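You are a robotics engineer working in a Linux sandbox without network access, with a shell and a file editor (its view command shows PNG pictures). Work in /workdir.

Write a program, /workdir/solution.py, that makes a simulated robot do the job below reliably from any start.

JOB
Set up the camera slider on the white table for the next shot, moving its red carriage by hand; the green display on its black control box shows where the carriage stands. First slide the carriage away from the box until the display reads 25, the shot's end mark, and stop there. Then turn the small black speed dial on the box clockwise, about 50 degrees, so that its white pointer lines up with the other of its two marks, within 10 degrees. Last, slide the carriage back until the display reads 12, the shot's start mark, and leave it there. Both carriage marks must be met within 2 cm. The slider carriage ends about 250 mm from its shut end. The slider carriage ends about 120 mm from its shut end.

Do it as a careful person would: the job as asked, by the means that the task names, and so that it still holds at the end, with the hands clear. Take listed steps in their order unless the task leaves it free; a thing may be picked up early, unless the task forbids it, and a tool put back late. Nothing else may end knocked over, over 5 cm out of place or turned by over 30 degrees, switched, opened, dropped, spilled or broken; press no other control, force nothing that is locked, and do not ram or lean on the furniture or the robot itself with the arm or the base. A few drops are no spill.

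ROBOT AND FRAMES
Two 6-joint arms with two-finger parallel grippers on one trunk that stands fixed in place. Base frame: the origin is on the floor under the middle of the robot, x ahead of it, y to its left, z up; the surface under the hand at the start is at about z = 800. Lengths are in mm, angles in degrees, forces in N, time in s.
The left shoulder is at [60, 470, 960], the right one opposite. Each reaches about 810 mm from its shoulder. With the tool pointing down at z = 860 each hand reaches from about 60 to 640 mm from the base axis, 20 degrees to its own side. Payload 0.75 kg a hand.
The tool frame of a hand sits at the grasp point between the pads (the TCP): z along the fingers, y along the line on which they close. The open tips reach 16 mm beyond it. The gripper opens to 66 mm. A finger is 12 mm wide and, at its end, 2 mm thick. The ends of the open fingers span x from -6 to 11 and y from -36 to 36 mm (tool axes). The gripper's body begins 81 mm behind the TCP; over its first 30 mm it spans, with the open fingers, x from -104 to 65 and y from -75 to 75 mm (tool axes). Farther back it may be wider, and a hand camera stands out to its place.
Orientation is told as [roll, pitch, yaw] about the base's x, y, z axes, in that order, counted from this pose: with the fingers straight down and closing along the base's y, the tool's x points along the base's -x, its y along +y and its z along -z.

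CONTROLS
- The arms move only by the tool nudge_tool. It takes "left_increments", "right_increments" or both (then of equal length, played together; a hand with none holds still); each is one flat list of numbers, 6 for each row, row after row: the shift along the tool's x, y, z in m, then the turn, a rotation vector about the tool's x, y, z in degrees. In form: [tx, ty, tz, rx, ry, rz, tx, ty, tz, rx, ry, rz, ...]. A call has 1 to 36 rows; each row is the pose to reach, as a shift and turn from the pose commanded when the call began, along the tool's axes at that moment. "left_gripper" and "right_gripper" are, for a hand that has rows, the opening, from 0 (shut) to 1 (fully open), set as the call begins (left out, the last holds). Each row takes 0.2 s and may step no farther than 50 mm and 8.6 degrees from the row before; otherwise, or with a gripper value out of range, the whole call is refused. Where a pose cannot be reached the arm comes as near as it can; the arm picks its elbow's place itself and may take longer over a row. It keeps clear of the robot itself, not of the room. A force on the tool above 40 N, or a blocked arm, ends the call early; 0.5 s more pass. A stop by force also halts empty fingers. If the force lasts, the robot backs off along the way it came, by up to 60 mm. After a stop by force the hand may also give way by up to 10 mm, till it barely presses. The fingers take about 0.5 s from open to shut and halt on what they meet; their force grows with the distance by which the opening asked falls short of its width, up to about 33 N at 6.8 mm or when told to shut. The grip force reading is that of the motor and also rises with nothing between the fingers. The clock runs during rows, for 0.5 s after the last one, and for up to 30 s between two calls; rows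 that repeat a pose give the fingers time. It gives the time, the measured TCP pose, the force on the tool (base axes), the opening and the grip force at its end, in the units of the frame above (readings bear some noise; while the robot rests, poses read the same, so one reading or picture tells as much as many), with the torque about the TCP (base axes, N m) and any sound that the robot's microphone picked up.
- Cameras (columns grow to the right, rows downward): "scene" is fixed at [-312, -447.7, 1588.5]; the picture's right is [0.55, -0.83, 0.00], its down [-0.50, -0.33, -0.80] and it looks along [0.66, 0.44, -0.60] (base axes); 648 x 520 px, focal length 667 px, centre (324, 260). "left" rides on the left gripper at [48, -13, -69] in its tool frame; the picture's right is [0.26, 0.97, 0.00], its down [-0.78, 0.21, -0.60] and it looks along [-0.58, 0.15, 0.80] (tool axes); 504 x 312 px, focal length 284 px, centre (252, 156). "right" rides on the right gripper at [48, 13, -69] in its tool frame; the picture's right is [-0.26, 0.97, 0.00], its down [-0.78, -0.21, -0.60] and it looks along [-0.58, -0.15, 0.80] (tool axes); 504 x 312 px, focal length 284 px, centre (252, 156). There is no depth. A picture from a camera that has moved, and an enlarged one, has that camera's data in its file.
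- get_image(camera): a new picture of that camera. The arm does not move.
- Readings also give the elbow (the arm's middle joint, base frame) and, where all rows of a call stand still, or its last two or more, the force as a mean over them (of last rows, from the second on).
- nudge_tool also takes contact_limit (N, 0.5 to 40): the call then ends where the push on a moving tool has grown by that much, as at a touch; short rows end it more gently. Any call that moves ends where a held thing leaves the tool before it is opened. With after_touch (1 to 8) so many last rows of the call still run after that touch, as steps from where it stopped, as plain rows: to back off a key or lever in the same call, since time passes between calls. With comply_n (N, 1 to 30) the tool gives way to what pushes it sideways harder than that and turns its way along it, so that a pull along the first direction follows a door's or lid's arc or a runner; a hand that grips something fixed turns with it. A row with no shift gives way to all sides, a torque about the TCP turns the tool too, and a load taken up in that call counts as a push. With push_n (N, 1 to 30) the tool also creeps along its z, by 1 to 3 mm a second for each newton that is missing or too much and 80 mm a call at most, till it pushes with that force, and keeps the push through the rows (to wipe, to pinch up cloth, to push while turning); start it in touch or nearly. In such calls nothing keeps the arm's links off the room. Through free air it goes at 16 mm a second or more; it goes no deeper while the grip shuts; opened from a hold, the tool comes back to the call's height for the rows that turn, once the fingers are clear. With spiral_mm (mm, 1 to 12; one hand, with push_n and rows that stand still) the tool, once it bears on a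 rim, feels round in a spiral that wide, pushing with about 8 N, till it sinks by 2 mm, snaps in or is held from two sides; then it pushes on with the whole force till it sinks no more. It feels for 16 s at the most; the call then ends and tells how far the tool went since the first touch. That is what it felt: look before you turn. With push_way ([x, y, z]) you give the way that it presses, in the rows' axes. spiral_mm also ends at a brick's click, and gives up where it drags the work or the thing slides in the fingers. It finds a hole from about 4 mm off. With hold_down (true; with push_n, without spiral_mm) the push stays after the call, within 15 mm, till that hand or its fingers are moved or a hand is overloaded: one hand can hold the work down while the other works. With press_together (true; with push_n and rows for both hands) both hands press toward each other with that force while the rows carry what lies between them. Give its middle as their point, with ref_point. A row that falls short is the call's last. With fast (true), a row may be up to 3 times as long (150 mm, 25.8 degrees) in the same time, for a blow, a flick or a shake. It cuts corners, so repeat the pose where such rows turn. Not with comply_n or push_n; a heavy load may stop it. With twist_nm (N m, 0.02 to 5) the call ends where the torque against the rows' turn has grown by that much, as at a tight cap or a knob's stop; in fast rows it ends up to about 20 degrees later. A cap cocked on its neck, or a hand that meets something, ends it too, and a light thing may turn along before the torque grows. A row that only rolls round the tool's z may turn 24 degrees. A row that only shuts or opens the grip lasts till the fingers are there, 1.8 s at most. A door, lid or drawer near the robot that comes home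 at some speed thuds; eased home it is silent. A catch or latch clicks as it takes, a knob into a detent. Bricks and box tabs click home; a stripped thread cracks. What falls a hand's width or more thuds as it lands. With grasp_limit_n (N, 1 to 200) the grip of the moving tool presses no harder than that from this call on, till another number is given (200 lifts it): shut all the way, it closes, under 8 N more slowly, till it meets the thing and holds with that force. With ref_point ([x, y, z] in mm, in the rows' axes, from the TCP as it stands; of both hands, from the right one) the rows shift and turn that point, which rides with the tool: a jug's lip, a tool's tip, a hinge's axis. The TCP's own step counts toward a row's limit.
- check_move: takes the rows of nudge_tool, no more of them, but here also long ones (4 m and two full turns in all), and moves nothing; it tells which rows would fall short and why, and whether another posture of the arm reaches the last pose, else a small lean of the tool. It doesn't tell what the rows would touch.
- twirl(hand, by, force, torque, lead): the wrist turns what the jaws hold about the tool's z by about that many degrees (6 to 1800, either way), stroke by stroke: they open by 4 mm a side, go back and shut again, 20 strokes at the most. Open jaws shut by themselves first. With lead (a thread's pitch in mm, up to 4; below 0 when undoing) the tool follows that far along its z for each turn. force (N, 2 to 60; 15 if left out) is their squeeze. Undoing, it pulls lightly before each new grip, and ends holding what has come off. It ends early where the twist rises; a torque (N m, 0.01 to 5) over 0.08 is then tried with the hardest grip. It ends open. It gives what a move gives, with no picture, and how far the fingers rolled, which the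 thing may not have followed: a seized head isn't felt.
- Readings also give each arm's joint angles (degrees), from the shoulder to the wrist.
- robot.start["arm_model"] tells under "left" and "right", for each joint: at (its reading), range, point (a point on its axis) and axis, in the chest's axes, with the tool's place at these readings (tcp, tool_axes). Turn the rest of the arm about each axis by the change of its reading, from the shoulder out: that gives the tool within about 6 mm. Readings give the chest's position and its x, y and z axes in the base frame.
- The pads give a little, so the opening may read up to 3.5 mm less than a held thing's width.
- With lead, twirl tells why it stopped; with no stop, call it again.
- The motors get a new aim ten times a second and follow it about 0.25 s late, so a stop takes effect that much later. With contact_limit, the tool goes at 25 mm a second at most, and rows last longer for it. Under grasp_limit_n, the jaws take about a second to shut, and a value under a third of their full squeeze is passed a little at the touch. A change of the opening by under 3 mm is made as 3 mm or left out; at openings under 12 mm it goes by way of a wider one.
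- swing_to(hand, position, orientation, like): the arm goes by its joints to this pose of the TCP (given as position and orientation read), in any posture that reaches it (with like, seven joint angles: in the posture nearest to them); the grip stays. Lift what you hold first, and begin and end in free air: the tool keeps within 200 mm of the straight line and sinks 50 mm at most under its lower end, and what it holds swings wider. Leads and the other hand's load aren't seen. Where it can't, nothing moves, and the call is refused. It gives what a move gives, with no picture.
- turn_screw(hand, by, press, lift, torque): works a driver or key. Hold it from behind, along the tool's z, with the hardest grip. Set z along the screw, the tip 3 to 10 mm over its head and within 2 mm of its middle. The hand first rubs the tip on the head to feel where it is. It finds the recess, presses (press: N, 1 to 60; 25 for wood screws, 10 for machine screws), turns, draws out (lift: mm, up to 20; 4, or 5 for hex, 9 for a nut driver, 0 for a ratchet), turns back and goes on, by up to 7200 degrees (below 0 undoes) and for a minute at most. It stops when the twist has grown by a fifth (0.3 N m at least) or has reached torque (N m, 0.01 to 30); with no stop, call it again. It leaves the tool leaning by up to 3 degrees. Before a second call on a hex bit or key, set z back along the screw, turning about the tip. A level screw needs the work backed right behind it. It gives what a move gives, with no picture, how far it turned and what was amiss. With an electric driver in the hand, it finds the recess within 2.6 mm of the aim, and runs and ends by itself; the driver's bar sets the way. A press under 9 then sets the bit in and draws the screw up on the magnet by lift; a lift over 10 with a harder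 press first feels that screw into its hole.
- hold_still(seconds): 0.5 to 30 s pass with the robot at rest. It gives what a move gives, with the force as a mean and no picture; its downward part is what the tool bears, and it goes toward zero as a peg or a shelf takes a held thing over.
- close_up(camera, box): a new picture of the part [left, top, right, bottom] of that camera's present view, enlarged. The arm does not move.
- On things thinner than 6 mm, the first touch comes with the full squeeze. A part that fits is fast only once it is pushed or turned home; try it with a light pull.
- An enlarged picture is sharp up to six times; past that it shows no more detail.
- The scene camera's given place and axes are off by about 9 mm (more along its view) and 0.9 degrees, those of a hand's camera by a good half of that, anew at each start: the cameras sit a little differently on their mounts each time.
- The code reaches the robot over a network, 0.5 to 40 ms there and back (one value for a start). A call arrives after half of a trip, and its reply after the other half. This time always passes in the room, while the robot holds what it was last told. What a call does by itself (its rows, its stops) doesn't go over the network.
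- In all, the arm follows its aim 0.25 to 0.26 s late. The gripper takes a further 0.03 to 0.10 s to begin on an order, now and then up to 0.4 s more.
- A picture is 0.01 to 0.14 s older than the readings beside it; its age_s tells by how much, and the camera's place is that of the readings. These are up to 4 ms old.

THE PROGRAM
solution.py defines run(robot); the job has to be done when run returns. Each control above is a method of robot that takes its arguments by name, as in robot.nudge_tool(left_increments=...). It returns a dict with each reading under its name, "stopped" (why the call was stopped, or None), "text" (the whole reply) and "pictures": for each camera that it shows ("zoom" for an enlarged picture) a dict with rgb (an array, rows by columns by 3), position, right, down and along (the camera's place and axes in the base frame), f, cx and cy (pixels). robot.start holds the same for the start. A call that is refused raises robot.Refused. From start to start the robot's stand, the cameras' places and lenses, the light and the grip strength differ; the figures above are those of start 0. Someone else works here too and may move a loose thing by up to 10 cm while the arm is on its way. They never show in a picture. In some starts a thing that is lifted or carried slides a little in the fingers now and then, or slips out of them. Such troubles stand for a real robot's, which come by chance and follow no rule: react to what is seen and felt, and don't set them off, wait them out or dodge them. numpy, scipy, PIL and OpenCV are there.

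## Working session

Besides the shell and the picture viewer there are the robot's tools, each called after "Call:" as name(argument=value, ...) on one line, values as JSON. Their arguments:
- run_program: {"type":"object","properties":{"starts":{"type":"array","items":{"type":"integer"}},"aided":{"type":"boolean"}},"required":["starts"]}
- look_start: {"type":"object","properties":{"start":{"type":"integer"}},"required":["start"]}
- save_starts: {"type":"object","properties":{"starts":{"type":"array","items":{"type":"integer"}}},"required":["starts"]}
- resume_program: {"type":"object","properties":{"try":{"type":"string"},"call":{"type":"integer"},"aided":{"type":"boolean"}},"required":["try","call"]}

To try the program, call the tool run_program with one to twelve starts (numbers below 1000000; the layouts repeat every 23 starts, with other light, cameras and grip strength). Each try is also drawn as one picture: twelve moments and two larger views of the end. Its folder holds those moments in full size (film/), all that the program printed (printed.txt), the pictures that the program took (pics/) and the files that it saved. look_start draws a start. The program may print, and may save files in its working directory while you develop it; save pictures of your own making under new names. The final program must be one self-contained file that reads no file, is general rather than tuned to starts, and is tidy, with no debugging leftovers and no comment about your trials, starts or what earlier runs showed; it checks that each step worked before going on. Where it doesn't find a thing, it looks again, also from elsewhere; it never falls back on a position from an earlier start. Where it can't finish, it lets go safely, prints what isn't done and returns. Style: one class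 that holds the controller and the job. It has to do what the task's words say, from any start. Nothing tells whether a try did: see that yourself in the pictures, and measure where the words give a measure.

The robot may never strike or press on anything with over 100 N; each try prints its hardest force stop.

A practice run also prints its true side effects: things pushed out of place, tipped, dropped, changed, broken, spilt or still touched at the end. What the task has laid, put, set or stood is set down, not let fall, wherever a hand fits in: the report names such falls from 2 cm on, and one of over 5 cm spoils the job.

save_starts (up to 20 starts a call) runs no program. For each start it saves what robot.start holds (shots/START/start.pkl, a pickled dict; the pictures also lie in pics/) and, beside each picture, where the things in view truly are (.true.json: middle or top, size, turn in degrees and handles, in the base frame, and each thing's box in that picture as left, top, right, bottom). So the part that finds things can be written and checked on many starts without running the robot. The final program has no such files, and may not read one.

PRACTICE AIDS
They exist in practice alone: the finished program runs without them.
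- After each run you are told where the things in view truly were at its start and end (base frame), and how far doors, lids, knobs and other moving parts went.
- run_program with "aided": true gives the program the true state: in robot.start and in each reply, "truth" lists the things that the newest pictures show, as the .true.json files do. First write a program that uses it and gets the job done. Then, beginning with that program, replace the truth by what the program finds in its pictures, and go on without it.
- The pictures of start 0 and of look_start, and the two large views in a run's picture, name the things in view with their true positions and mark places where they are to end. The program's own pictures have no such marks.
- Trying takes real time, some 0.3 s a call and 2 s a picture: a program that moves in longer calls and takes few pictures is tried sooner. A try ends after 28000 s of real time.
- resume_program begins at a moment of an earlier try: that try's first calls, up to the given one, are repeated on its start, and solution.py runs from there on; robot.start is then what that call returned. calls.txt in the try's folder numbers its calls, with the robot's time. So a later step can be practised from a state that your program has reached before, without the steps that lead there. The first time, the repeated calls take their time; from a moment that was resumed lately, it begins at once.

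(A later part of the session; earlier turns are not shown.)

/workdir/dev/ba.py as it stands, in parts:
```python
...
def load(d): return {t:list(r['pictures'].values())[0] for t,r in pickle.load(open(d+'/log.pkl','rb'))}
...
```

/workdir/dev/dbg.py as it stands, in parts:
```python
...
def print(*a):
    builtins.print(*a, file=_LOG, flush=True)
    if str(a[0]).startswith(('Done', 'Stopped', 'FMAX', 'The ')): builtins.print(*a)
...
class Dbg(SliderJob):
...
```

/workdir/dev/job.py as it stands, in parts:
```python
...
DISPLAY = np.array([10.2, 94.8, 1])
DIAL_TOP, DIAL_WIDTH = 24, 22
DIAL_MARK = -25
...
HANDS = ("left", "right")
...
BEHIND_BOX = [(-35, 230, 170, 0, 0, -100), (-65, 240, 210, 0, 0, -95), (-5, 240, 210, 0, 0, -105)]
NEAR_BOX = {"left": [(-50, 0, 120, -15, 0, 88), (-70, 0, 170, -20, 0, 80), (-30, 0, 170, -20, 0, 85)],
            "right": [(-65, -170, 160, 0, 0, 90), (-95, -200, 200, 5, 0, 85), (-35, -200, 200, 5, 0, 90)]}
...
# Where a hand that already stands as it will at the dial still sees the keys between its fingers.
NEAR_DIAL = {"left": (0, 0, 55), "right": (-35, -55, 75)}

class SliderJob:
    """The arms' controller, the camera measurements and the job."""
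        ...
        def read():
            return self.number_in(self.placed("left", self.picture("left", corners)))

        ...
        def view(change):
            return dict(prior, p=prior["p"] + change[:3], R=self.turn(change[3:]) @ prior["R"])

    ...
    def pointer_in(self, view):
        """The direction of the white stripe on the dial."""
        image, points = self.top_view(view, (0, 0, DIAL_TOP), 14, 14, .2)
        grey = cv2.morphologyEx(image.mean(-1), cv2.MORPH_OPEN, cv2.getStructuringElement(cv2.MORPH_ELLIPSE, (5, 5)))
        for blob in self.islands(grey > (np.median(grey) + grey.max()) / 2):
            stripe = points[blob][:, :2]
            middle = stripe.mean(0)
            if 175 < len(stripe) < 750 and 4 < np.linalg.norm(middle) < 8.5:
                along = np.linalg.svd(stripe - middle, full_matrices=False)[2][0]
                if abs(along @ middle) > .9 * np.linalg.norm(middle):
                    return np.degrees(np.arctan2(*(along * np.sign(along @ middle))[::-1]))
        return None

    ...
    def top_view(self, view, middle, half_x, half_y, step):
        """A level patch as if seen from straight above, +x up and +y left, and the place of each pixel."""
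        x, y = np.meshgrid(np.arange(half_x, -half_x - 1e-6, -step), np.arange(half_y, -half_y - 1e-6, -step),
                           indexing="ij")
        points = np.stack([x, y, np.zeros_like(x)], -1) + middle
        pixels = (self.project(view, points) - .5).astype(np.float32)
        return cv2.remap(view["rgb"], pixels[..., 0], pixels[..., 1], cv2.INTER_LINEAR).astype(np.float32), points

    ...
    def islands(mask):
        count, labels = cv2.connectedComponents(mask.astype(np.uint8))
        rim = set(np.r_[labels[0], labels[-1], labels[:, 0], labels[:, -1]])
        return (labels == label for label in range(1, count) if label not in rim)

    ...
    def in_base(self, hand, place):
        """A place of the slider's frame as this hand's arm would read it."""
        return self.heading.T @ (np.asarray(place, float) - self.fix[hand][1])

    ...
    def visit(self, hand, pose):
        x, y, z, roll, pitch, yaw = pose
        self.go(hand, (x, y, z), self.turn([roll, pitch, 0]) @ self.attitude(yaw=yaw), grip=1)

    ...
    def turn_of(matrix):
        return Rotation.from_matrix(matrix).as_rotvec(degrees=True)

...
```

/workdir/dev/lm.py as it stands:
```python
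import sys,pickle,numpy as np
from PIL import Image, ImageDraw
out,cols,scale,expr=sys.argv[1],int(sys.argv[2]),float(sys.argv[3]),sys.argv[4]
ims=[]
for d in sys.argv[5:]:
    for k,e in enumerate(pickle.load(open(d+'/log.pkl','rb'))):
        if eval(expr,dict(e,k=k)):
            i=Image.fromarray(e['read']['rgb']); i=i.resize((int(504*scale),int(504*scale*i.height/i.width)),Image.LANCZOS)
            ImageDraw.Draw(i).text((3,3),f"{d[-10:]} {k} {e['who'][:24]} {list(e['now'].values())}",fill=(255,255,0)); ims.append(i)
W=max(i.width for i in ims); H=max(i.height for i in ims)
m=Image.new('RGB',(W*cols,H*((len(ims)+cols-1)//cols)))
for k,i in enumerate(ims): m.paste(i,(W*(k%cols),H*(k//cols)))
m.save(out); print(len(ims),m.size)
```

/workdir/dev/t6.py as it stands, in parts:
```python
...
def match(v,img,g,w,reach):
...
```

Call:
run_program(starts=[29,6,23,0,28,33], aided=true)

```text
start 29: the program ran to its end; ended at 107 s after 98 calls; force stops 0; side effects: none; picture: runs/016_start29/film.png
truly, at the start (base frame, mm): slider carriage middle [329.0, -160.0, 870.0], slid to 40.0 (shut 0.0, open 600.0); camera slider speed dial middle [355.0, -5.0, 871.0], turned to 0.0 degrees (shut 0.0, open 50.0); camera slider stop key middle [280.0, -5.0, 867.0], slid to -0.0 (shut 0.0, open 3.0); camera slider start end key middle [280.0, 110.0, 867.0], slid to -0.0 (shut 0.0, open 3.0); camera slider far end key middle [280.0, 55.0, 867.0], slid to -0.0 (shut 0.0, open 3.0)
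truly, at the end (base frame, mm): slider carriage middle [329.0, -241.0, 870.0], slid to 121.1 (shut 0.0, open 600.0); camera slider speed dial middle [355.0, -5.0, 871.0], turned to 50.0 degrees (shut 0.0, open 50.0); camera slider start end key middle [280.0, 110.0, 867.0], slid to -0.0 (shut 0.0, open 3.0); camera slider far end key middle [280.0, 55.0, 867.0], slid to -0.0 (shut 0.0, open 3.0); camera slider stop key middle [280.0, -5.0, 867.0], slid to -0.0 (shut 0.0, open 3.0)
truly, parts that move: slider carriage slides from 0 (shut) to 600 (open) mm: 40 at the start, 40 to 249.9 on the way, 121.1 at the end; camera slider speed dial turns from 0 (shut) to 50 (open) degrees: 0 at the start, 0 to 50 on the way, 50 at the end; camera slider stop key slides from 0 (shut) to 3 (open) mm: -0 at the start, -0 to -0 on the way, -0 at the end; camera slider start end key slides from 0 (shut) to 3 (open) mm: -0 at the start, -0 to -0 on the way, -0 at the end; camera slider far end key slides from 0 (shut) to 3 (open) mm: -0 at the start, -0 to -0 on the way, -0 at the end; product turntable speed dial turns from 0 (shut) to 100 (open) degrees: 0 at the start, 0 to 0 on the way, 0 at the end
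Done: the dial is at its other mark and the display reads 12.
FMAX 27.1

start 6: the program ran to its end; ended at 108 s after 99 calls; force stops 0; side effects: none; picture: runs/016_start6/film.png
truly, at the start (base frame, mm): slider carriage middle [329.0, -160.0, 870.0], slid to 40.0 (shut 0.0, open 600.0); camera slider speed dial middle [355.0, -5.0, 871.0], turned to 0.0 degrees (shut 0.0, open 50.0)
truly, at the end (base frame, mm): slider carriage middle [329.0, -239.0, 870.0], slid to 119.3 (shut 0.0, open 600.0); camera slider speed dial middle [355.0, -5.0, 871.0], turned to 50.0 degrees (shut 0.0, open 50.0); camera slider start end key middle [280.0, 110.0, 867.0], slid to -0.0 (shut 0.0, open 3.0); camera slider far end key middle [280.0, 55.0, 867.0], slid to -0.0 (shut 0.0, open 3.0); camera slider stop key middle [280.0, -5.0, 867.0], slid to -0.0 (shut 0.0, open 3.0)
truly, parts that move: slider carriage slides from 0 (shut) to 600 (open) mm: 40 at the start, 40 to 252.3 on the way, 119.3 at the end; camera slider speed dial turns from 0 (shut) to 50 (open) degrees: 0 at the start, 0 to 50 on the way, 50 at the end; camera slider stop key slides from 0 (shut) to 3 (open) mm: -0 at the start, -0 to -0 on the way, -0 at the end; camera slider far end key slides from 0 (shut) to 3 (open) mm: -0 at the start, -0 to -0 on the way, -0 at the end; product turntable speed dial turns from 0 (shut) to 100 (open) degrees: 0 at the start, 0 to 0 on the way, 0 at the end; camera slider start end key slides from 0 (shut) to 3 (open) mm: -0 at the start, -0 to -0 on the way, -0 at the end
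Done: the dial is at its other mark and the display reads 12.
FMAX 26.0

start 23: the program ran to its end; ended at 107 s after 98 calls; force stops 0; side effects: none; picture: runs/016_start23/film.png
truly, at the start (base frame, mm): slider carriage middle [329.0, -160.0, 870.0], slid to 40.0 (shut 0.0, open 600.0); camera slider speed dial middle [355.0, -5.0, 871.0], turned to 0.0 degrees (shut 0.0, open 50.0)
truly, at the end (base frame, mm): slider carriage middle [329.0, -238.0, 870.0], slid to 118.0 (shut 0.0, open 600.0); camera slider speed dial middle [355.0, -5.0, 871.0], turned to 50.0 degrees (shut 0.0, open 50.0); camera slider start end key middle [280.0, 110.0, 867.0], slid to -0.0 (shut 0.0, open 3.0); camera slider far end key middle [280.0, 55.0, 867.0], slid to -0.0 (shut 0.0, open 3.0); camera slider stop key middle [280.0, -5.0, 867.0], slid to -0.0 (shut 0.0, open 3.0)
truly, parts that move: slider carriage slides from 0 (shut) to 600 (open) mm: 40 at the start, 40 to 248.4 on the way, 118 at the end; camera slider speed dial turns from 0 (shut) to 50 (open) degrees: 0 at the start, 0 to 50 on the way, 50 at the end; camera slider stop key slides from 0 (shut) to 3 (open) mm: -0 at the start, -0 to -0 on the way, -0 at the end; camera slider far end key slides from 0 (shut) to 3 (open) mm: -0 at the start, -0 to -0 on the way, -0 at the end; camera slider start end key slides from 0 (shut) to 3 (open) mm: -0 at the start, -0 to -0 on the way, -0 at the end
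Done: the dial is at its other mark and the display reads 12.
FMAX 25.9

start 0: the program ran to its end; ended at 113 s after 101 calls; force stops 0; side effects: none; picture: runs/016_start0/film.png
truly, at the start (base frame, mm): slider carriage middle [329.0, -160.0, 870.0], slid to 40.0 (shut 0.0, open 600.0); camera slider speed dial middle [355.0, -5.0, 871.0], turned to 0.0 degrees (shut 0.0, open 50.0); camera slider stop key middle [280.0, -5.0, 867.0], slid to -0.0 (shut 0.0, open 3.0)
truly, at the end (base frame, mm): slider carriage middle [329.0, -242.0, 870.0], slid to 121.9 (shut 0.0, open 600.0); camera slider speed dial middle [355.0, -5.0, 871.0], turned to 50.0 degrees (shut 0.0, open 50.0); camera slider start end key middle [280.0, 110.0, 867.0], slid to -0.0 (shut 0.0, open 3.0); camera slider far end key middle [280.0, 55.0, 867.0], slid to -0.0 (shut 0.0, open 3.0); camera slider stop key middle [280.0, -5.0, 867.0], slid to -0.0 (shut 0.0, open 3.0)
truly, parts that move: slider carriage slides from 0 (shut) to 600 (open) mm: 40 at the start, 40 to 252.7 on the way, 121.9 at the end; camera slider speed dial turns from 0 (shut) to 50 (open) degrees: 0 at the start, 0 to 50 on the way, 50 at the end; camera slider stop key slides from 0 (shut) to 3 (open) mm: -0 at the start, -0 to -0 on the way, -0 at the end; camera slider far end key slides from 0 (shut) to 3 (open) mm: -0 at the start, -0 to -0 on the way, -0 at the end; product turntable speed dial turns from 0 (shut) to 100 (open) degrees: 0 at the start, 0 to 0 on the way, 0 at the end; camera slider start end key slides from 0 (shut) to 3 (open) mm: -0 at the start, -0 to -0 on the way, -0 at the end
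Done: the dial is at its other mark and the display reads 12.
FMAX 25.1

start 28: the program ran to its end; ended at 113 s after 97 calls; force stops 0; side effects: none; picture: runs/016_start28/film.png
truly, at the start (base frame, mm): slider carriage middle [329.0, -110.0, 870.0], slid to 40.0 (shut 0.0, open 600.0); camera slider speed dial middle [355.0, 45.0, 871.0], turned to 0.0 degrees (shut 0.0, open 50.0); camera slider start end key middle [280.0, 160.0, 867.0], slid to -0.0 (shut 0.0, open 3.0); camera slider stop key middle [280.0, 45.0, 867.0], slid to -0.0 (shut 0.0, open 3.0); product turntable speed dial middle [465.0, -635.0, 861.0], turned to 0.0 degrees (shut 0.0, open 100.0)
truly, at the end (base frame, mm): slider carriage middle [329.0, -191.0, 870.0], slid to 120.6 (shut 0.0, open 600.0); camera slider speed dial middle [355.0, 45.0, 871.0], turned to 50.0 degrees (shut 0.0, open 50.0); camera slider start end key middle [280.0, 160.0, 867.0], slid to -0.0 (shut 0.0, open 3.0); camera slider far end key middle [280.0, 105.0, 867.0], slid to -0.0 (shut 0.0, open 3.0); camera slider stop key middle [280.0, 45.0, 867.0], slid to -0.0 (shut 0.0, open 3.0)
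truly, parts that move: slider carriage slides from 0 (shut) to 600 (open) mm: 40 at the start, 40 to 251 on the way, 120.6 at the end; camera slider speed dial turns from 0 (shut) to 50 (open) degrees: 0 at the start, 0 to 50 on the way, 50 at the end; camera slider start end key slides from 0 (shut) to 3 (open) mm: -0 at the start, -0 to -0 on the way, -0 at the end; camera slider stop key slides from 0 (shut) to 3 (open) mm: -0 at the start, -0 to -0 on the way, -0 at the end; product turntable speed dial turns from 0 (shut) to 100 (open) degrees: 0 at the start, 0 to 0 on the way, 0 at the end; camera slider far end key slides from 0 (shut) to 3 (open) mm: -0 at the start, -0 to -0 on the way, -0 at the end
Done: the dial is at its other mark and the display reads 12.
FMAX 26.6

start 33: the program ran to its end; ended at 144 s after 122 calls; force stops 0; side effects: none; picture: runs/016_start33/film.png
truly, at the start (base frame, mm): slider carriage middle [329.0, -60.0, 870.0], slid to 40.0 (shut 0.0, open 600.0); camera slider speed dial middle [355.0, 95.0, 871.0], turned to 0.0 degrees (shut 0.0, open 50.0); camera slider stop key middle [280.0, 95.0, 867.0], slid to -0.0 (shut 0.0, open 3.0); camera slider far end key middle [280.0, 155.0, 867.0], slid to -0.0 (shut 0.0, open 3.0); camera slider start end key middle [280.0, 210.0, 867.0], slid to -0.0 (shut 0.0, open 3.0)
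truly, at the end (base frame, mm): slider carriage middle [329.0, -141.0, 870.0], slid to 120.8 (shut 0.0, open 600.0); camera slider speed dial middle [355.0, 95.0, 871.0], turned to 50.0 degrees (shut 0.0, open 50.0); camera slider start end key middle [280.0, 210.0, 867.0], slid to -0.0 (shut 0.0, open 3.0); camera slider far end key middle [280.0, 155.0, 867.0], slid to -0.0 (shut 0.0, open 3.0); camera slider stop key middle [280.0, 95.0, 867.0], slid to -0.0 (shut 0.0, open 3.0)
truly, parts that move: slider carriage slides from 0 (shut) to 600 (open) mm: 40 at the start, 40 to 250.4 on the way, 120.8 at the end; camera slider speed dial turns from 0 (shut) to 50 (open) degrees: 0 at the start, 0 to 50 on the way, 50 at the end; camera slider stop key slides from 0 (shut) to 3 (open) mm: -0 at the start, -0 to -0 on the way, -0 at the end; camera slider far end key slides from 0 (shut) to 3 (open) mm: -0 at the start, -0 to -0 on the way, -0 at the end; camera slider start end key slides from 0 (shut) to 3 (open) mm: -0 at the start, -0 to -0 on the way, -0 at the end
Done: the dial is at its other mark and the display reads 12.
FMAX 26.5
```

```bash
cd /workdir; cat > dev/stat.py <<'E'
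"""Per-run summary of the debug logs: close sight, grip, contact offsets, extremes."""
import sys,re,numpy as np
num=r'-?\d+\.?\d*'
for d in sys.argv[1:]:
    rows=[];bad=[];nums=[];ptr=[]
    for l in open(d+'/dbg.txt'):
        if l.startswith('SIGHT') and 'False' in l: bad.append('sight')
        if 'NOT DONE' in l: bad.append('notdone')
        if l.startswith('NUMBER'):
            a=l.split()
            if a[1]=='None': bad.append('num')
            elif a[2]!='None' and abs(int(a[1])*10-float(a[2]))>5.6: bad.append('WRONG'+l.strip())
        if l.startswith('POINTER'): ptr.append(l.split()[1][:5])
        m=re.match(r'\s+t(\S+) (\w) \[(.*?)\] \[(.*?)\] lag\[(.*?)\] F(\d+) Mz\S+ el(\d+) w(\S+) g\S+ \[(.*?)\] (\S+)',l)
        if m: rows.append(dict(t=float(m[1]),h=m[2],p=np.array(re.findall(num,m[3]),float),F=int(m[6]),el=int(m[7]),w=float(m[8]),now=[float(x) for x in re.findall(num,m[9])],who=m[10]))
    off={}
    for a,b in zip(rows,rows[1:]):
        if 'advance' in b['who'] and a['now'] and abs(b['now'][0]-a['now'][0])>10:
            way=-np.sign(b['now'][0]-a['now'][0]); off.setdefault(b['h']+('+' if way>0 else '-'),[]).append(way*(b['p'][1]-(-115-b['now'][0]-way*53.5)))
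    k=[i for i,r in enumerate(rows) if r['who'].startswith('set_grip') and r['w']<40]
    g=''.join(f" grip {rows[i]['h']} w{rows[i]['w']} pull{np.round(rows[i]['p']-rows[i-1]['p'],0)} dial{rows[i]['now'][1:]}" for i in k)
    zd=min([r['p'][2] for r in rows if 'turn_dial' in r['who']] or [99]); zp=min(r['p'][2] for r in rows)
    print(d[5:],'lead',{k:(round(min(v)),round(max(v))) for k,v in off.items()},g,'zdial',zd,'zmin',zp,'F',max(r['F'] for r in rows),'el',min(r['el'] for r in rows),ptr,bad,'lifts',sum(r['who'].startswith('lift') for r in rows))
E
python dev/stat.py runs/016_start* runs/014_start* runs/015_start{9,12,26,32,35,27,30,25}; python dev/lm.py /tmp/m.png 4 0.7 "'turn_dial' in who and 'sight' in who and not zoom" runs/016_start{29,6,23,0}
```

```text
016_start0 lead {'r-': (0, 1), 'r+': (3, 4)}  grip r w21.8 pull[ 2. -2. -2.] dial[1.5] zdial 4.8 zmin -16.3 F 25 el 62 ['25.32', '-25.8'] [] lifts 2
016_start23 lead {'r-': (0, 1), 'r+': (3, 4)}  grip r w21.6 pull[-0.  0. -1.] dial[0.3] zdial 7.9 zmin -15.7 F 26 el 58 ['24.88', '-25.8'] [] lifts 2
016_start28 lead {'r-': (-11, -11), 'r+': (9, 10)}  grip l w21.6 pull[ 1. -0. -1.] dial[0.0] zdial 8.7 zmin -23.4 F 27 el 60 ['25.22', '-25.1'] [] lifts 2
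016_start29 lead {'r-': (4, 4), 'r+': (-3, -2)}  grip r w21.4 pull[ 4. -2. -2.] dial[1.8] zdial 5.5 zmin -19.6 F 27 el 56 ['25.36', '-25.3'] [] lifts 2
016_start33 lead {'l-': (1, 1), 'r-': (0, 1), 'r+': (-1, 1)}  grip l w25.2 pull[ 1.  1. -4.] dial[-0.0] zdial 5.0 zmin -18.2 F 27 el 62 ['25.14', '-25.2'] [] lifts 3
016_start6 lead {'r-': (6, 7), 'r+': (-6, -5)}  grip r w21.6 pull[-0.  0. -1.] dial[0.1] zdial 6.4 zmin -16.3 F 26 el 60 ['25.39', '-25.2'] [] lifts 2
014_start11 lead {'r-': (-5, -5), 'r+': (6, 8)}  grip l w21.7 pull[ 2.  1. -2.] dial[-0.0] zdial 7.0 zmin -18.9 F 27 el 63 ['25.32', '-24.5'] [] lifts 2
014_start14 lead {'r-': (-9, -8), 'r+': (5, 9)}  grip l w21.6 pull[ 0.  0. -0.] dial[0.0] zdial 6.1 zmin -22.1 F 27 el 62 ['25.02', '-25.3'] [] lifts 2
014_start16 lead {'r-': (-1, -1), 'r+': (4, 4)}  grip l w21.4 pull[-0.  0. -0.] dial[0.0] zdial 8.8 zmin -19.9 F 26 el 62 ['25.41', '-24.9'] [] lifts 2
014_start17 lead {'l-': (-10, -10), 'r-': (-4, -4), 'r+': (6, 8)}  grip l w21.6 pull[ 2.  1. -1.] dial[-0.0] zdial 6.8 zmin -18.2 F 27 el 53 ['25.25', '-25.3'] [] lifts 3
014_start18 lead {'r-': (6, 7), 'r+': (1, 6)}  grip l w21.7 pull[-0.  1. -2.] dial[0.0] zdial 6.6 zmin -21.7 F 24 el 60 ['25.34', '-25.0'] ['sight'] lifts 2
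014_start19 lead {'r-': (-3, -2), 'r+': (4, 5)}  grip l w21.6 pull[ 0.  0. -1.] dial[-0.0] zdial 6.0 zmin -19.9 F 26 el 61 ['25.29', '-25.0'] [] lifts 2
014_start20 lead {'r-': (0, 1), 'r+': (1, 4)}  grip l w21.8 pull[-0.  0. -3.] dial[0.0] zdial 7.7 zmin -19.7 F 27 el 60 ['25.66', '-24.9'] [] lifts 2
014_start22 lead {'r-': (4, 4), 'r+': (-2, 1)}  grip l w25.0 pull[ 1.  1. -4.] dial[-0.0] zdial 6.2 zmin -20.7 F 25 el 62 ['25.73', '-25.2'] [] lifts 2
014_start23 lead {'r-': (0, 0), 'r+': (4, 4)}  grip l w21.5 pull[-1.  0.  0.] dial[0.0] zdial 10.6 zmin -17.6 F 36 el 34 ['25.04', '-25.1'] ['notdone'] lifts 2
014_start24 lead {'l-': (1, 1), 'r-': (-2, -1), 'r+': (3, 4)}  grip l w25.1 pull[ 0.  1. -1.] dial[0.0] zdial 4.3 zmin -19.6 F 28 el 51 ['25.10', '-25.2'] [] lifts 3
014_start3 lead {'r-': (-14, -14), 'r+': (8, 12)}  grip l w21.6 pull[-1. -0. -2.] dial[0.0] zdial 7.8 zmin -17.9 F 27 el 44 ['25.26', '-25.0'] [] lifts 2
014_start7 lead {'l-': (-6, -6), 'r-': (-5, -4), 'r+': (6, 6)}  grip l w21.6 pull[ 0.  0. -1.] dial[0.2] zdial 7.1 zmin -18.8 F 29 el 50 ['25.05', '-25.0'] [] lifts 3
015_start9 lead {'r-': (-4, -4), 'r+': (3, 7)}  grip r w24.7 pull[ 2. -1. -3.] dial[2.7] zdial 7.4 zmin -18.2 F 26 el 62 ['25.07', '-25.3'] ['sight'] lifts 2
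015_start12 lead {'r-': (2, 2), 'r+': (0, 3)}  grip r w24.4 pull[ 4. -4. -3.] dial[7.1] zdial 4.1 zmin -19.4 F 25 el 55 ['25.50', '-25.4'] ['sight'] lifts 2
015_start26 lead {'r-': (-13, -12), 'r+': (7, 10)}  grip r w21.4 pull[-8.  2. -4.] dial[9.9] zdial 6.1 zmin -17.1 F 25 el 53 ['25.33', '-26.1'] ['sight'] lifts 2
015_start32 lead {'r-': (-6, -5), 'r+': (4, 8)}  grip r w21.9 pull[ 0. -0. -1.] dial[0.3] zdial 6.4 zmin -19.2 F 27 el 62 ['25.17', '-25.3'] ['sight'] lifts 2
015_start35 lead {'r-': (0, 1), 'r+': (1, 3)}  grip r w22.3 pull[ 2. -1. -2.] dial[1.2] zdial 7.2 zmin -18.5 F 25 el 61 ['25.57', '-25.5'] ['sight'] lifts 2
015_start27 lead {'l-': (0, 0), 'r-': (1, 1), 'r+': (2, 4)}  grip l w21.7 pull[-0. -0. -1.] dial[0.0] zdial 8.6 zmin -23.3 F 28 el 66 ['24.82', '-25.2'] [] lifts 3
015_start30 lead {'l-': (-7, -7), 'r-': (-6, -5), 'r+': (7, 8)}  grip l w25.2 pull[ 2.  0. -2.] dial[-0.0] zdial 7.1 zmin -17.8 F 29 el 66 ['24.99', '-25.1'] [] lifts 3
015_start25 lead {'r-': (-2, -2), 'r+': (4, 5)}  grip l w21.5 pull[ 1.  0. -1.] dial[0.0] zdial 5.6 zmin -16.6 F 27 el 60 ['24.91', '-25.3'] [] lifts 2
4 (1408, 218)
```

View /tmp/m.png

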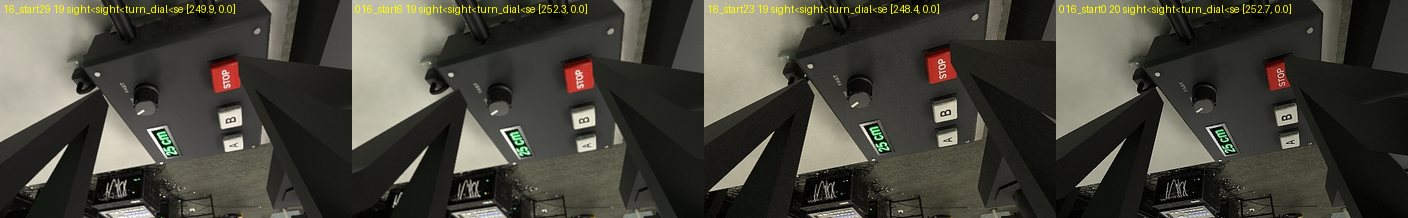

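```bash
cd /workdir; grep -B4 -A3 "SIGHT.*False" runs/014_start18/dbg.txt | cut -c1-140
sed -i 's/"right": (-35, -55, 75)}/"right": (-45, -55, 80)}/; s/^DIAL_TOP, DIAL_WIDTH = 24, 22/DIAL_TOP, DIAL_WIDTH = 24, 24/' dev/job.py; grep -n "NEAR_DIAL =\|DIAL_WIDTH =" dev/job.py
cat > dev/fault1.py <<'E'

class Blind(Dbg):
    """Scene picture blanked; each look fails at its first SKIP poses."""
    def picture(s, camera, around=None, **o):
        v = Dbg.picture(s, camera, around, **o)
        if camera == 'scene' or not hasattr(s, 'moved_once') and camera in HANDS and s.reading['clock'] < .5: v = dict(v, rgb=v['rgb'] * 0)
        return v
    def find_slider(s):
        Dbg.find_slider(s); print('FOUND', s.turn_of(s.heading), s.fix['left'][1])
    def look(s, hand, poses, measure=lambda: True):
        for p in poses[:SKIP]: s.visit(hand, p)
        return Dbg.look(s, hand, poses[SKIP:], measure)
Job = Blind
SKIP = 1
E
cat dev/job.py dev/dbg.py dev/fault1.py > solution.py
```

```text
NUMBER 25 250.2
  t83.6 r [ -67.  -420.9  200.2] [ -0.3 -10.3  90. ] lag[ 2.   0.9 -0.2] F14 Mz-0.1 el107 w65.7 g0.0 [250.2, 50.0] visit<look<push_with_righ
     fit_box none 24 sight<sight<look<push_with_rig
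     fit_box none 25 sight<sight<look<push_with_rig
SIGHT right False E [ 0.9 -5.5  1.9] d [-351.8  -23.1 -859.5] change [0. 0. 0.]
  t85.2 r [ -66.7 -323.8  202. ] [-0.  -9.9 90.2] lag[ 1.6  3.9 -2. ] F13 Mz0.1 el101 w65.7 g0.1 [250.2, 50.0] visit<look<push_with_right<sl
     fit_box none 26 sight<sight<look<push_with_rig
SIGHT right True E [-1.2 -5.6  0.9] d [-345.2  -32.  -861.7] change [ 6.6 -8.9 -2.2]
19:DIAL_TOP, DIAL_WIDTH = 24, 24
64:NEAR_DIAL = {"left": (0, 0, 55), "right": (-45, -55, 80)}
```

Call:
run_program(starts=[26,36,31], aided=true)

```text
start 26: the program ran to its end; ended at 125 s after 113 calls; force stops 0; side effects: none; picture: runs/017_start26/film.png
truly, at the start (base frame, mm): slider carriage middle [329.0, -160.0, 870.0], slid to 40.0 (shut 0.0, open 600.0); camera slider speed dial middle [355.0, -5.0, 871.0], turned to 0.0 degrees (shut 0.0, open 50.0); camera slider stop key middle [280.0, -5.0, 867.0], slid to -0.0 (shut 0.0, open 3.0)
truly, at the end (base frame, mm): slider carriage middle [329.0, -240.0, 870.0], slid to 120.1 (shut 0.0, open 600.0); camera slider speed dial middle [355.0, -5.0, 871.0], turned to 50.0 degrees (shut 0.0, open 50.0); camera slider start end key middle [280.0, 110.0, 867.0], slid to -0.0 (shut 0.0, open 3.0); camera slider far end key middle [280.0, 55.0, 867.0], slid to -0.0 (shut 0.0, open 3.0); camera slider stop key middle [280.0, -5.0, 867.0], slid to -0.0 (shut 0.0, open 3.0)
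truly, parts that move: slider carriage slides from 0 (shut) to 600 (open) mm: 40 at the start, 40 to 252.6 on the way, 120.1 at the end; camera slider speed dial turns from 0 (shut) to 50 (open) degrees: 0 at the start, 0 to 50 on the way, 50 at the end; camera slider stop key slides from 0 (shut) to 3 (open) mm: -0 at the start, -0 to -0 on the way, -0 at the end; camera slider start end key slides from 0 (shut) to 3 (open) mm: -0 at the start, -0 to -0 on the way, -0 at the end; camera slider far end key slides from 0 (shut) to 3 (open) mm: -0 at the start, -0 to -0 on the way, -0 at the end; product turntable speed dial turns from 0 (shut) to 100 (open) degrees: 0 at the start, 0 to 0 on the way, 0 at the end
Done: the dial is at its other mark and the display reads 12.
FMAX 29.2

start 36: the program ran to its end; ended at 171 s after 147 calls; force stops 0; side effects: none; picture: runs/017_start36/film.png
truly, at the start (base frame, mm): slider carriage middle [329.0, -60.0, 870.0], slid to 40.0 (shut 0.0, open 600.0); camera slider speed dial middle [355.0, 95.0, 871.0], turned to 0.0 degrees (shut 0.0, open 50.0); camera slider stop key middle [280.0, 95.0, 867.0], slid to -0.0 (shut 0.0, open 3.0); camera slider far end key middle [280.0, 155.0, 867.0], slid to -0.0 (shut 0.0, open 3.0); camera slider start end key middle [280.0, 210.0, 867.0], slid to -0.0 (shut 0.0, open 3.0)
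truly, at the end (base frame, mm): slider carriage middle [329.0, -139.0, 870.0], slid to 118.8 (shut 0.0, open 600.0); camera slider speed dial middle [355.0, 95.0, 871.0], turned to 50.0 degrees (shut 0.0, open 50.0); camera slider start end key middle [280.0, 210.0, 867.0], slid to -0.0 (shut 0.0, open 3.0); camera slider far end key middle [280.0, 155.0, 867.0], slid to -0.0 (shut 0.0, open 3.0); camera slider stop key middle [280.0, 95.0, 867.0], slid to -0.0 (shut 0.0, open 3.0)
truly, parts that move: slider carriage slides from 0 (shut) to 600 (open) mm: 40 at the start, 40 to 251.7 on the way, 118.8 at the end; camera slider speed dial turns from 0 (shut) to 50 (open) degrees: 0 at the start, 0 to 50 on the way, 50 at the end; camera slider stop key slides from 0 (shut) to 3 (open) mm: -0 at the start, -0 to -0 on the way, -0 at the end; camera slider far end key slides from 0 (shut) to 3 (open) mm: -0 at the start, -0 to -0 on the way, -0 at the end; camera slider start end key slides from 0 (shut) to 3 (open) mm: -0 at the start, -0 to -0 on the way, -0 at the end
Done: the dial is at its other mark and the display reads 12.
FMAX 29.0

start 31: the program ran to its end; ended at 173 s after 148 calls; force stops 0; side effects: none; picture: runs/017_start31/film.png
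truly, at the start (base frame, mm): slider carriage middle [329.0, -110.0, 870.0], slid to 40.0 (shut 0.0, open 600.0); camera slider speed dial middle [355.0, 45.0, 871.0], turned to 0.0 degrees (shut 0.0, open 50.0); camera slider stop key middle [280.0, 45.0, 867.0], slid to -0.0 (shut 0.0, open 3.0); camera slider far end key middle [280.0, 105.0, 867.0], slid to -0.0 (shut 0.0, open 3.0); camera slider start end key middle [280.0, 160.0, 867.0], slid to -0.0 (shut 0.0, open 3.0)
truly, at the end (base frame, mm): slider carriage middle [329.0, -193.0, 870.0], slid to 122.6 (shut 0.0, open 600.0); camera slider speed dial middle [355.0, 45.0, 871.0], turned to 49.6 degrees (shut 0.0, open 50.0); camera slider start end key middle [280.0, 160.0, 867.0], slid to -0.0 (shut 0.0, open 3.0); camera slider far end key middle [280.0, 105.0, 867.0], slid to -0.0 (shut 0.0, open 3.0); camera slider stop key middle [280.0, 45.0, 867.0], slid to -0.0 (shut 0.0, open 3.0)
truly, parts that move: slider carriage slides from 0 (shut) to 600 (open) mm: 40 at the start, 40 to 253.3 on the way, 122.6 at the end; camera slider speed dial turns from 0 (shut) to 50 (open) degrees: 0 at the start, 0 to 50 on the way, 49.6 at the end; camera slider stop key slides from 0 (shut) to 3 (open) mm: -0 at the start, -0 to -0 on the way, -0 at the end; camera slider far end key slides from 0 (shut) to 3 (open) mm: -0 at the start, -0 to -0 on the way, -0 at the end; camera slider start end key slides from 0 (shut) to 3 (open) mm: -0 at the start, -0 to -0 on the way, -0 at the end
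Done: the dial is at its other mark and the display reads 12.
FMAX 27.8
```

```bash
cd /workdir; python dev/stat.py runs/017_start*; for s in 26 36 31; do echo == $s; sed -n '1,/CAL left/p' runs/017_start$s/dbg.txt | cut -c1-130;  grep -m2 SIGHT runs/017_start$s/dbg.txt; done; grep -v "EXTRA\|fit_box" runs/017_start31/dbg.txt | sed -n '/NUMBER/,$p' | grep -n "lift_from\|NUMBER\|lower_beside<push_with_[a-z]*<sl" | head -12 | cut -c1-150
```

```text
017_start26 lead {'r-': (-14, -14), 'r+': (3, 7)}  grip r w21.4 pull[-1.  0. -2.] dial[1.4] zdial 9.2 zmin -17.2 F 29 el 36 ['24.76', '-25.6'] [] lifts 2
017_start31 lead {'r-': (0, 0), 'r+': (4, 5)}  grip l w25.2 pull[ 1.  1. -3.] dial[-0.0] grip l w21.6 pull[-1.  1. -0.] dial[49.8] grip l w24.4 pull[ 0.  1. -3.] dial[41.3] zdial 6.3 zmin -19.7 F 28 el 62 ['25.63', '-31.6', '-17.1', '-25.0'] [] lifts 2
017_start36 lead {'l-': (3, 3), 'r-': (-5, -4), 'r+': (6, 7)}  grip l w23.4 pull[ 3.  1. -1.] dial[0.0] zdial 5.9 zmin -21.3 F 29 el 43 ['25.33', 'None', '-25.5'] [] lifts 3
== 26
  t3.3 l [ 303.1  419.7 1097.9] [ -0.4   0.3 -84.5] lag[-3.1  0.3  2.1] F10 Mz0.06 el100 w66.0 g0.2 [40.0, 0.0] find_slider<find_s
  t6.4 r [ 302.8 -418.3 1098. ] [ 0.8  0.3 84.8] lag[-2.8 -1.7  2. ] F15 Mz-0.08 el100 w66.0 g0.0 [40.0, 0.0] find_slider<find_sli
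FOUND [ 0.   0.  -0.9] [-365.5   50.7 -860. ]
  t9.7 r [  27.9 -302.4  189.7] [ 0.3 -9.8  0. ] lag[2.  2.5 0.3] F13 Mz-0.03 el96 w66.0 g0.1 [40.0, 0.0] visit<calibrate<calibrat
CAL right [ 1.8 -1.5  3.1]
  t13.2 l [-28.4  60.4 187.9] [  7.1 -13.5 -26. ] lag[-1.6 -0.4  2.1] F29 Mz-0.17 el36 w66.0 g0.0 [40.0, 0.0] visit<calibrate<cali
CAL left [ 6.9  1.9 -3. ]
SIGHT left True E [ 3.4 -0.2 -0.9] d [-354.3   11.3 -860.9] change [ 11.2 -39.4  -0.9]
SIGHT right True E [2.3 4.4 1.3] d [-354.1    9.3 -858.5] change [ 11.4 -41.4   1.5]
== 36
  t3.5 l [ 303.2  421.3 1098. ] [ -0.5  -0.8 -85. ] lag[-3.2 -1.3  2. ] F14 Mz0.02 el100 w65.9 g0.1 [40.0, 0.0] find_slider<find_s
  t6.7 r [ 302.8 -418.5 1098. ] [ 0.6 -0.5 85. ] lag[-2.8 -1.5  2. ] F13 Mz-0.03 el100 w65.9 g0.0 [40.0, 0.0] find_slider<find_sli
FOUND [ 0.   0.  -0.2] [-363.9 -149.6 -860. ]
  t10.0 r [  28.4 -300.2  191.1] [  0.1 -10.1   0.3] lag[ 1.6  0.2 -1.1] F22 Mz0.08 el68 w65.9 g0.1 [40.0, 0.0] visit<calibrate<ca
CAL right [-4.6  3.   9.7]
  t12.6 l [-33.1  64.6 189.8] [  6.  -13.6 -25.8] lag[ 3.2 -4.6  0.2] F16 Mz0.02 el95 w65.9 g0.0 [40.0, 0.0] visit<calibrate<calib
  t13.8 l [-32.2  23.7 192.2] [ 10.5 -22.5 -26.8] lag[ 2.2 -3.7 -2.2] F16 Mz0.11 el94 w65.9 g0.1 [40.0, 0.0] visit<calibrate<calib
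CAL left [  5.7   3.6 -11.7]
SIGHT left True E [-4.   2.4  0.2] d [-360.7  -99.9 -859.5] change [ 3.2 49.7  0.5]
SIGHT left True E [-2.3  3.   0.8] d [-355.8  -87.9 -857.1] change [ 4.8 12.   2.3]
== 31
  t3.4 l [ 303.7  421.6 1097. ] [ -0.5  -0.8 -84.8] lag[-3.7 -1.6  3. ] F14 Mz0.06 el100 w66.0 g0.1 [40.0, 0.0] find_slider<find_s
  t6.5 r [ 302.8 -418.9 1099.9] [ 0.2 -0.2 84.7] lag[-2.8 -1.1  0.1] F14 Mz-0.04 el100 w66.0 g0.0 [40.0, 0.0] find_slider<find_sli
FOUND [ 0.   0.  -0.1] [-353.   -45.7 -860. ]
  t9.7 r [  27.1 -302.6  191.8] [ 0.2 -9.8  0.2] lag[ 2.9  2.7 -1.8] F17 Mz-0.01 el89 w66.0 g0.0 [40.0, 0.0] visit<calibrate<calib
CAL right [-7.   0.4 10.7]
  t12.7 l [-32.4  62.1 194.5] [  5.9 -13.9 -25.7] lag[ 2.4 -2.1 -4.5] F20 Mz-0.08 el75 w66.0 g0.0 [40.0, 0.0] visit<calibrate<cali
CAL left [3.4 2.6 0.6]
SIGHT left True E [-0.1 -0.  -0. ] d [-355.6  -46.6 -860.8] change [-2.6 -0.8 -0.8]
SIGHT right True E [-1.1 -1.6  5.1] d [-351.5  -42.1 -861.4] change [ 1.4  3.7 -1.4]
1:NUMBER 4 40.0
5:NUMBER 4 40.0
6:  t24.6 r [-45.1 -72.1 101.4] [ -5.3 -22.1   0.2] lag[-0.9  2.6  1.6] F24 Mz0.09 el67 w0.0 g25.0 [40.0, 0.0] lower_beside<push_with_right<slide_to 
19:NUMBER 4 40.0
23:NUMBER 10 103.4
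27:NUMBER 18 177.2
31:NUMBER 23 234.9
33:NUMBER 24 244.2
35:NUMBER 25 249.0
37:  t56.2 r [ -48.5 -301.8    0.1] [-15.6 -21.6  -0.2] lag[0.5 4.5 0.5] F11 Mz0.19 el123 w0.0 g25.7 [253.3, 0.0] step<lift_from_carriage<push_with_ri
38:  t58.1 r [ -44.9 -293.3   26.5] [-16.4 -21.5   0.5] lag[0.6 4.8 6.9] F7 Mz-0.03 el118 w0.0 g25.6 [253.3, 0.0] step<lift_from_carriage<push_with_ri
39:  t59.6 r [ -49.2 -296.8  133.6] [ -6.3 -21.5   0.6] lag[4.4 3.8 4.3] F9 Mz0.11 el113 w0.0 g25.4 [253.3, 0.0] lift_from_carriage<push_with_right<sl
```

```bash
cd /workdir; cat > dev/t11.py <<'E'
import sys,pickle,numpy as np,cv2
sys.path.insert(0,'dev'); import job
J=job.SliderJob.__new__(job.SliderJob); ims=[]
for d in sys.argv[1:]:
    for k,e in enumerate(pickle.load(open(d+'/log.pkl','rb'))):
        if 'read_pointer' in e['who'] and not e['who'].startswith('sight'):
            g=e['guess']; a=J.pointer_in(g); print(d,k,e['cam'],a,25-e['now'].get('dial',0))
            t=J.top_view(g,(0,0,24),14,14,.2)[0].astype(np.uint8)
            ims.append(np.vstack([cv2.resize(g['rgb'],(250,155),interpolation=cv2.INTER_AREA),cv2.resize(t,(250,250))]))
cv2.imwrite('/tmp/m.png',np.hstack(ims[:8])[...,::-1])
E
python dev/t11.py runs/017_start31 runs/017_start36
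```

```text
runs/017_start31 20 left None 25.0
runs/017_start31 21 left 25.005766463194586 25.0
runs/017_start31 22 left 25.63809398857591 25.0
runs/017_start31 24 left -29.546424843722313 -25.0
runs/017_start31 25 left -27.76231023545886 -25.0
runs/017_start31 26 left -31.615151685217725 -25.0
runs/017_start31 28 left -18.44405761151457 -17.299999999999997
runs/017_start31 29 left -17.04882317222913 -17.299999999999997
runs/017_start31 30 left -17.181175449371146 -17.299999999999997
runs/017_start31 32 left -23.690535457984627 -24.6
runs/017_start31 33 left -24.951703886183555 -24.6
runs/017_start31 34 left -25.052374141369757 -24.6
runs/017_start36 26 left None 25.0
runs/017_start36 27 left 25.524305304535364 25.0
runs/017_start36 28 left 25.330418594930297 25.0
runs/017_start36 30 left None -25.0
runs/017_start36 31 left None -25.0
runs/017_start36 32 left None -25.0
runs/017_start36 33 left -24.940949929395067 -25.0
runs/017_start36 34 left -25.59614279149489 -25.0
runs/017_start36 35 left -25.517977046107507 -25.0
```

View /tmp/m.png

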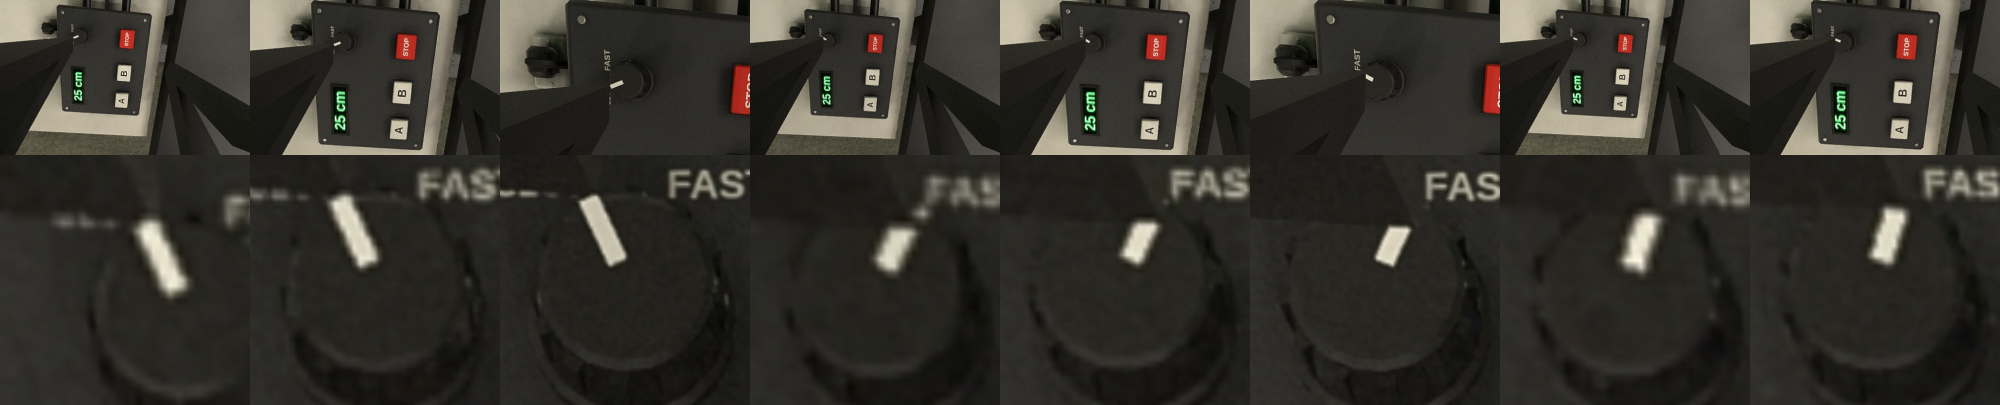

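```bash
cd /workdir; cat > dev/t12.py <<'E'
import sys,pickle,numpy as np,cv2
sys.path.insert(0,'dev'); import job
J=job.SliderJob.__new__(job.SliderJob); out=[]; ims=[]
for d in sys.argv[1:]:
    for k,e in enumerate(pickle.load(open(d+'/log.pkl','rb'))):
        if 'read_pointer' in e['who'] and not e['who'].startswith('sight') and 'sight' not in e['who']:
            g=e['guess']; a=J.pointer_in(g)
            image,points=J.top_view(g,(0,0,24),14,14,.2)
            grey=cv2.morphologyEx(image.mean(-1),cv2.MORPH_OPEN,cv2.getStructuringElement(cv2.MORPH_ELLIPSE,(5,5)))
            b=max(J.islands(grey>(np.median(grey)+grey.max())/2),key=lambda b:b.sum(),default=None)
            if b is None: out.append((0,0,d,k,a)); continue
            s=points[b][:,:2]; m=s.mean(0); al=np.linalg.svd(s-m,full_matrices=False)[2][0]
            out.append((round(np.ptp(s@al),1),round(np.linalg.norm(m),1),d[5:],k,e['cam'],len(s),None if a is None else round(a-25+e['now'].get('dial',0),1)))
            if e['cam']=='left' and e['now'].get('dial',0)>40 and '017' not in d: ims.append(cv2.resize(g['rgb'],(200,124),interpolation=cv2.INTER_AREA))
out.sort()
for o in out[:8]+out[-3:]: print(*o)
print(len(out))
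ims=ims[:24]; ims+=[ims[0]*0]*(-len(ims)%8)
cv2.imwrite('/tmp/m.png',np.vstack([np.hstack(ims[i:i+8]) for i in range(0,len(ims),8)])[...,::-1])
E
python dev/t12.py runs/01[4-7]_start* runs/012_start*
```

```text
2.8 3.4 017_start36 32 left 121 None
4.7 4.4 017_start31 26 left 245 -6.6
5.8 5.1 017_start31 30 left 319 0.1
7.8 6.1 015_start9 18 right 425 0.1
7.8 6.1 017_start26 27 right 449 -0.7
7.8 6.2 015_start0 24 right 441 -0.3
7.8 6.2 016_start0 23 right 439 -0.9
7.8 6.3 015_start26 23 right 443 -1.1
8.2 6.2 015_start27 28 left 513 -0.3
8.2 6.3 014_start3 21 left 495 -0.0
8.3 6.0 015_start32 17 right 501 0.2
79
```

View /tmp/m.png

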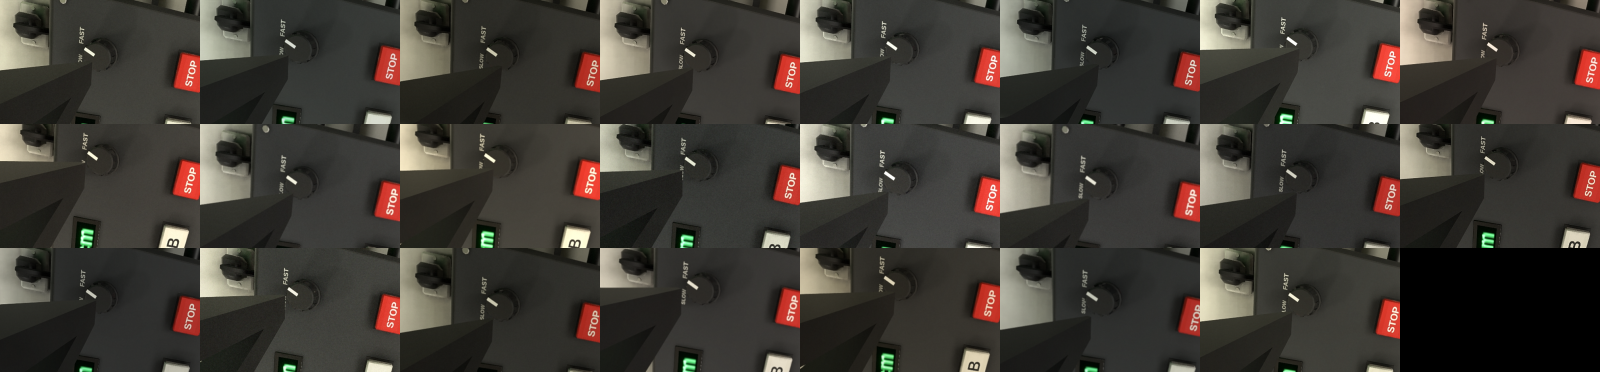

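```bash
cd /workdir; python - <<'E'
s=open('dev/job.py').read()
def rep(old,new):
    global s
    assert s.count(old)==1, old
    s=s.replace(old,new)
rep('''[(-50, 0, 120, -15, 0, 88), (-70, 0, 170, -20, 0, 80), (-30, 0, 170, -20, 0, 85)]''','''[(-34, 0, 120, -15, 0, 88), (-40, 0, 170, -20, 0, 80), (-15, 0, 170, -20, 0, 85)]''')
rep('''        """The direction of the white stripe on the dial."""''','''        """The direction of the white stripe on the dial, or None unless all of it is in view."""''')
rep('''                if abs(along @ middle) > .9 * np.linalg.norm(middle):''','''                if np.ptp(stripe @ along) > 7 and abs(along @ middle) > .9 * np.linalg.norm(middle):''')
open('dev/job.py','w').write(s)
E
cat > dev/fault2.py <<'E'

class Faulty(Dbg):
    def look(s, hand, poses, measure=lambda: True):
        for p in poses[:2]: s.visit(hand, p)
        return Dbg.look(s, hand, poses[2:], measure)
    def read_display(s):
        n = Dbg.read_display(s)
        if s.lowered and n == 18 + 0 and False: raise RuntimeError('of a test fault')
        if s.lowered and s.now.get('dial', 0) > 40 and n < 20 and s.in_base('left', (0, 0, 0))[1] > 70: raise RuntimeError('of a test fault')
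        return n
    def set_grip(s, hand, opening, **o):
        Dbg.set_grip(s, hand, opening, **o)
        if opening == 0 and hand == 'right': raise RuntimeError('of a test fault')
Job = Faulty
E
cat dev/job.py dev/dbg.py dev/fault2.py > solution.py
```

```text
(no output)
```

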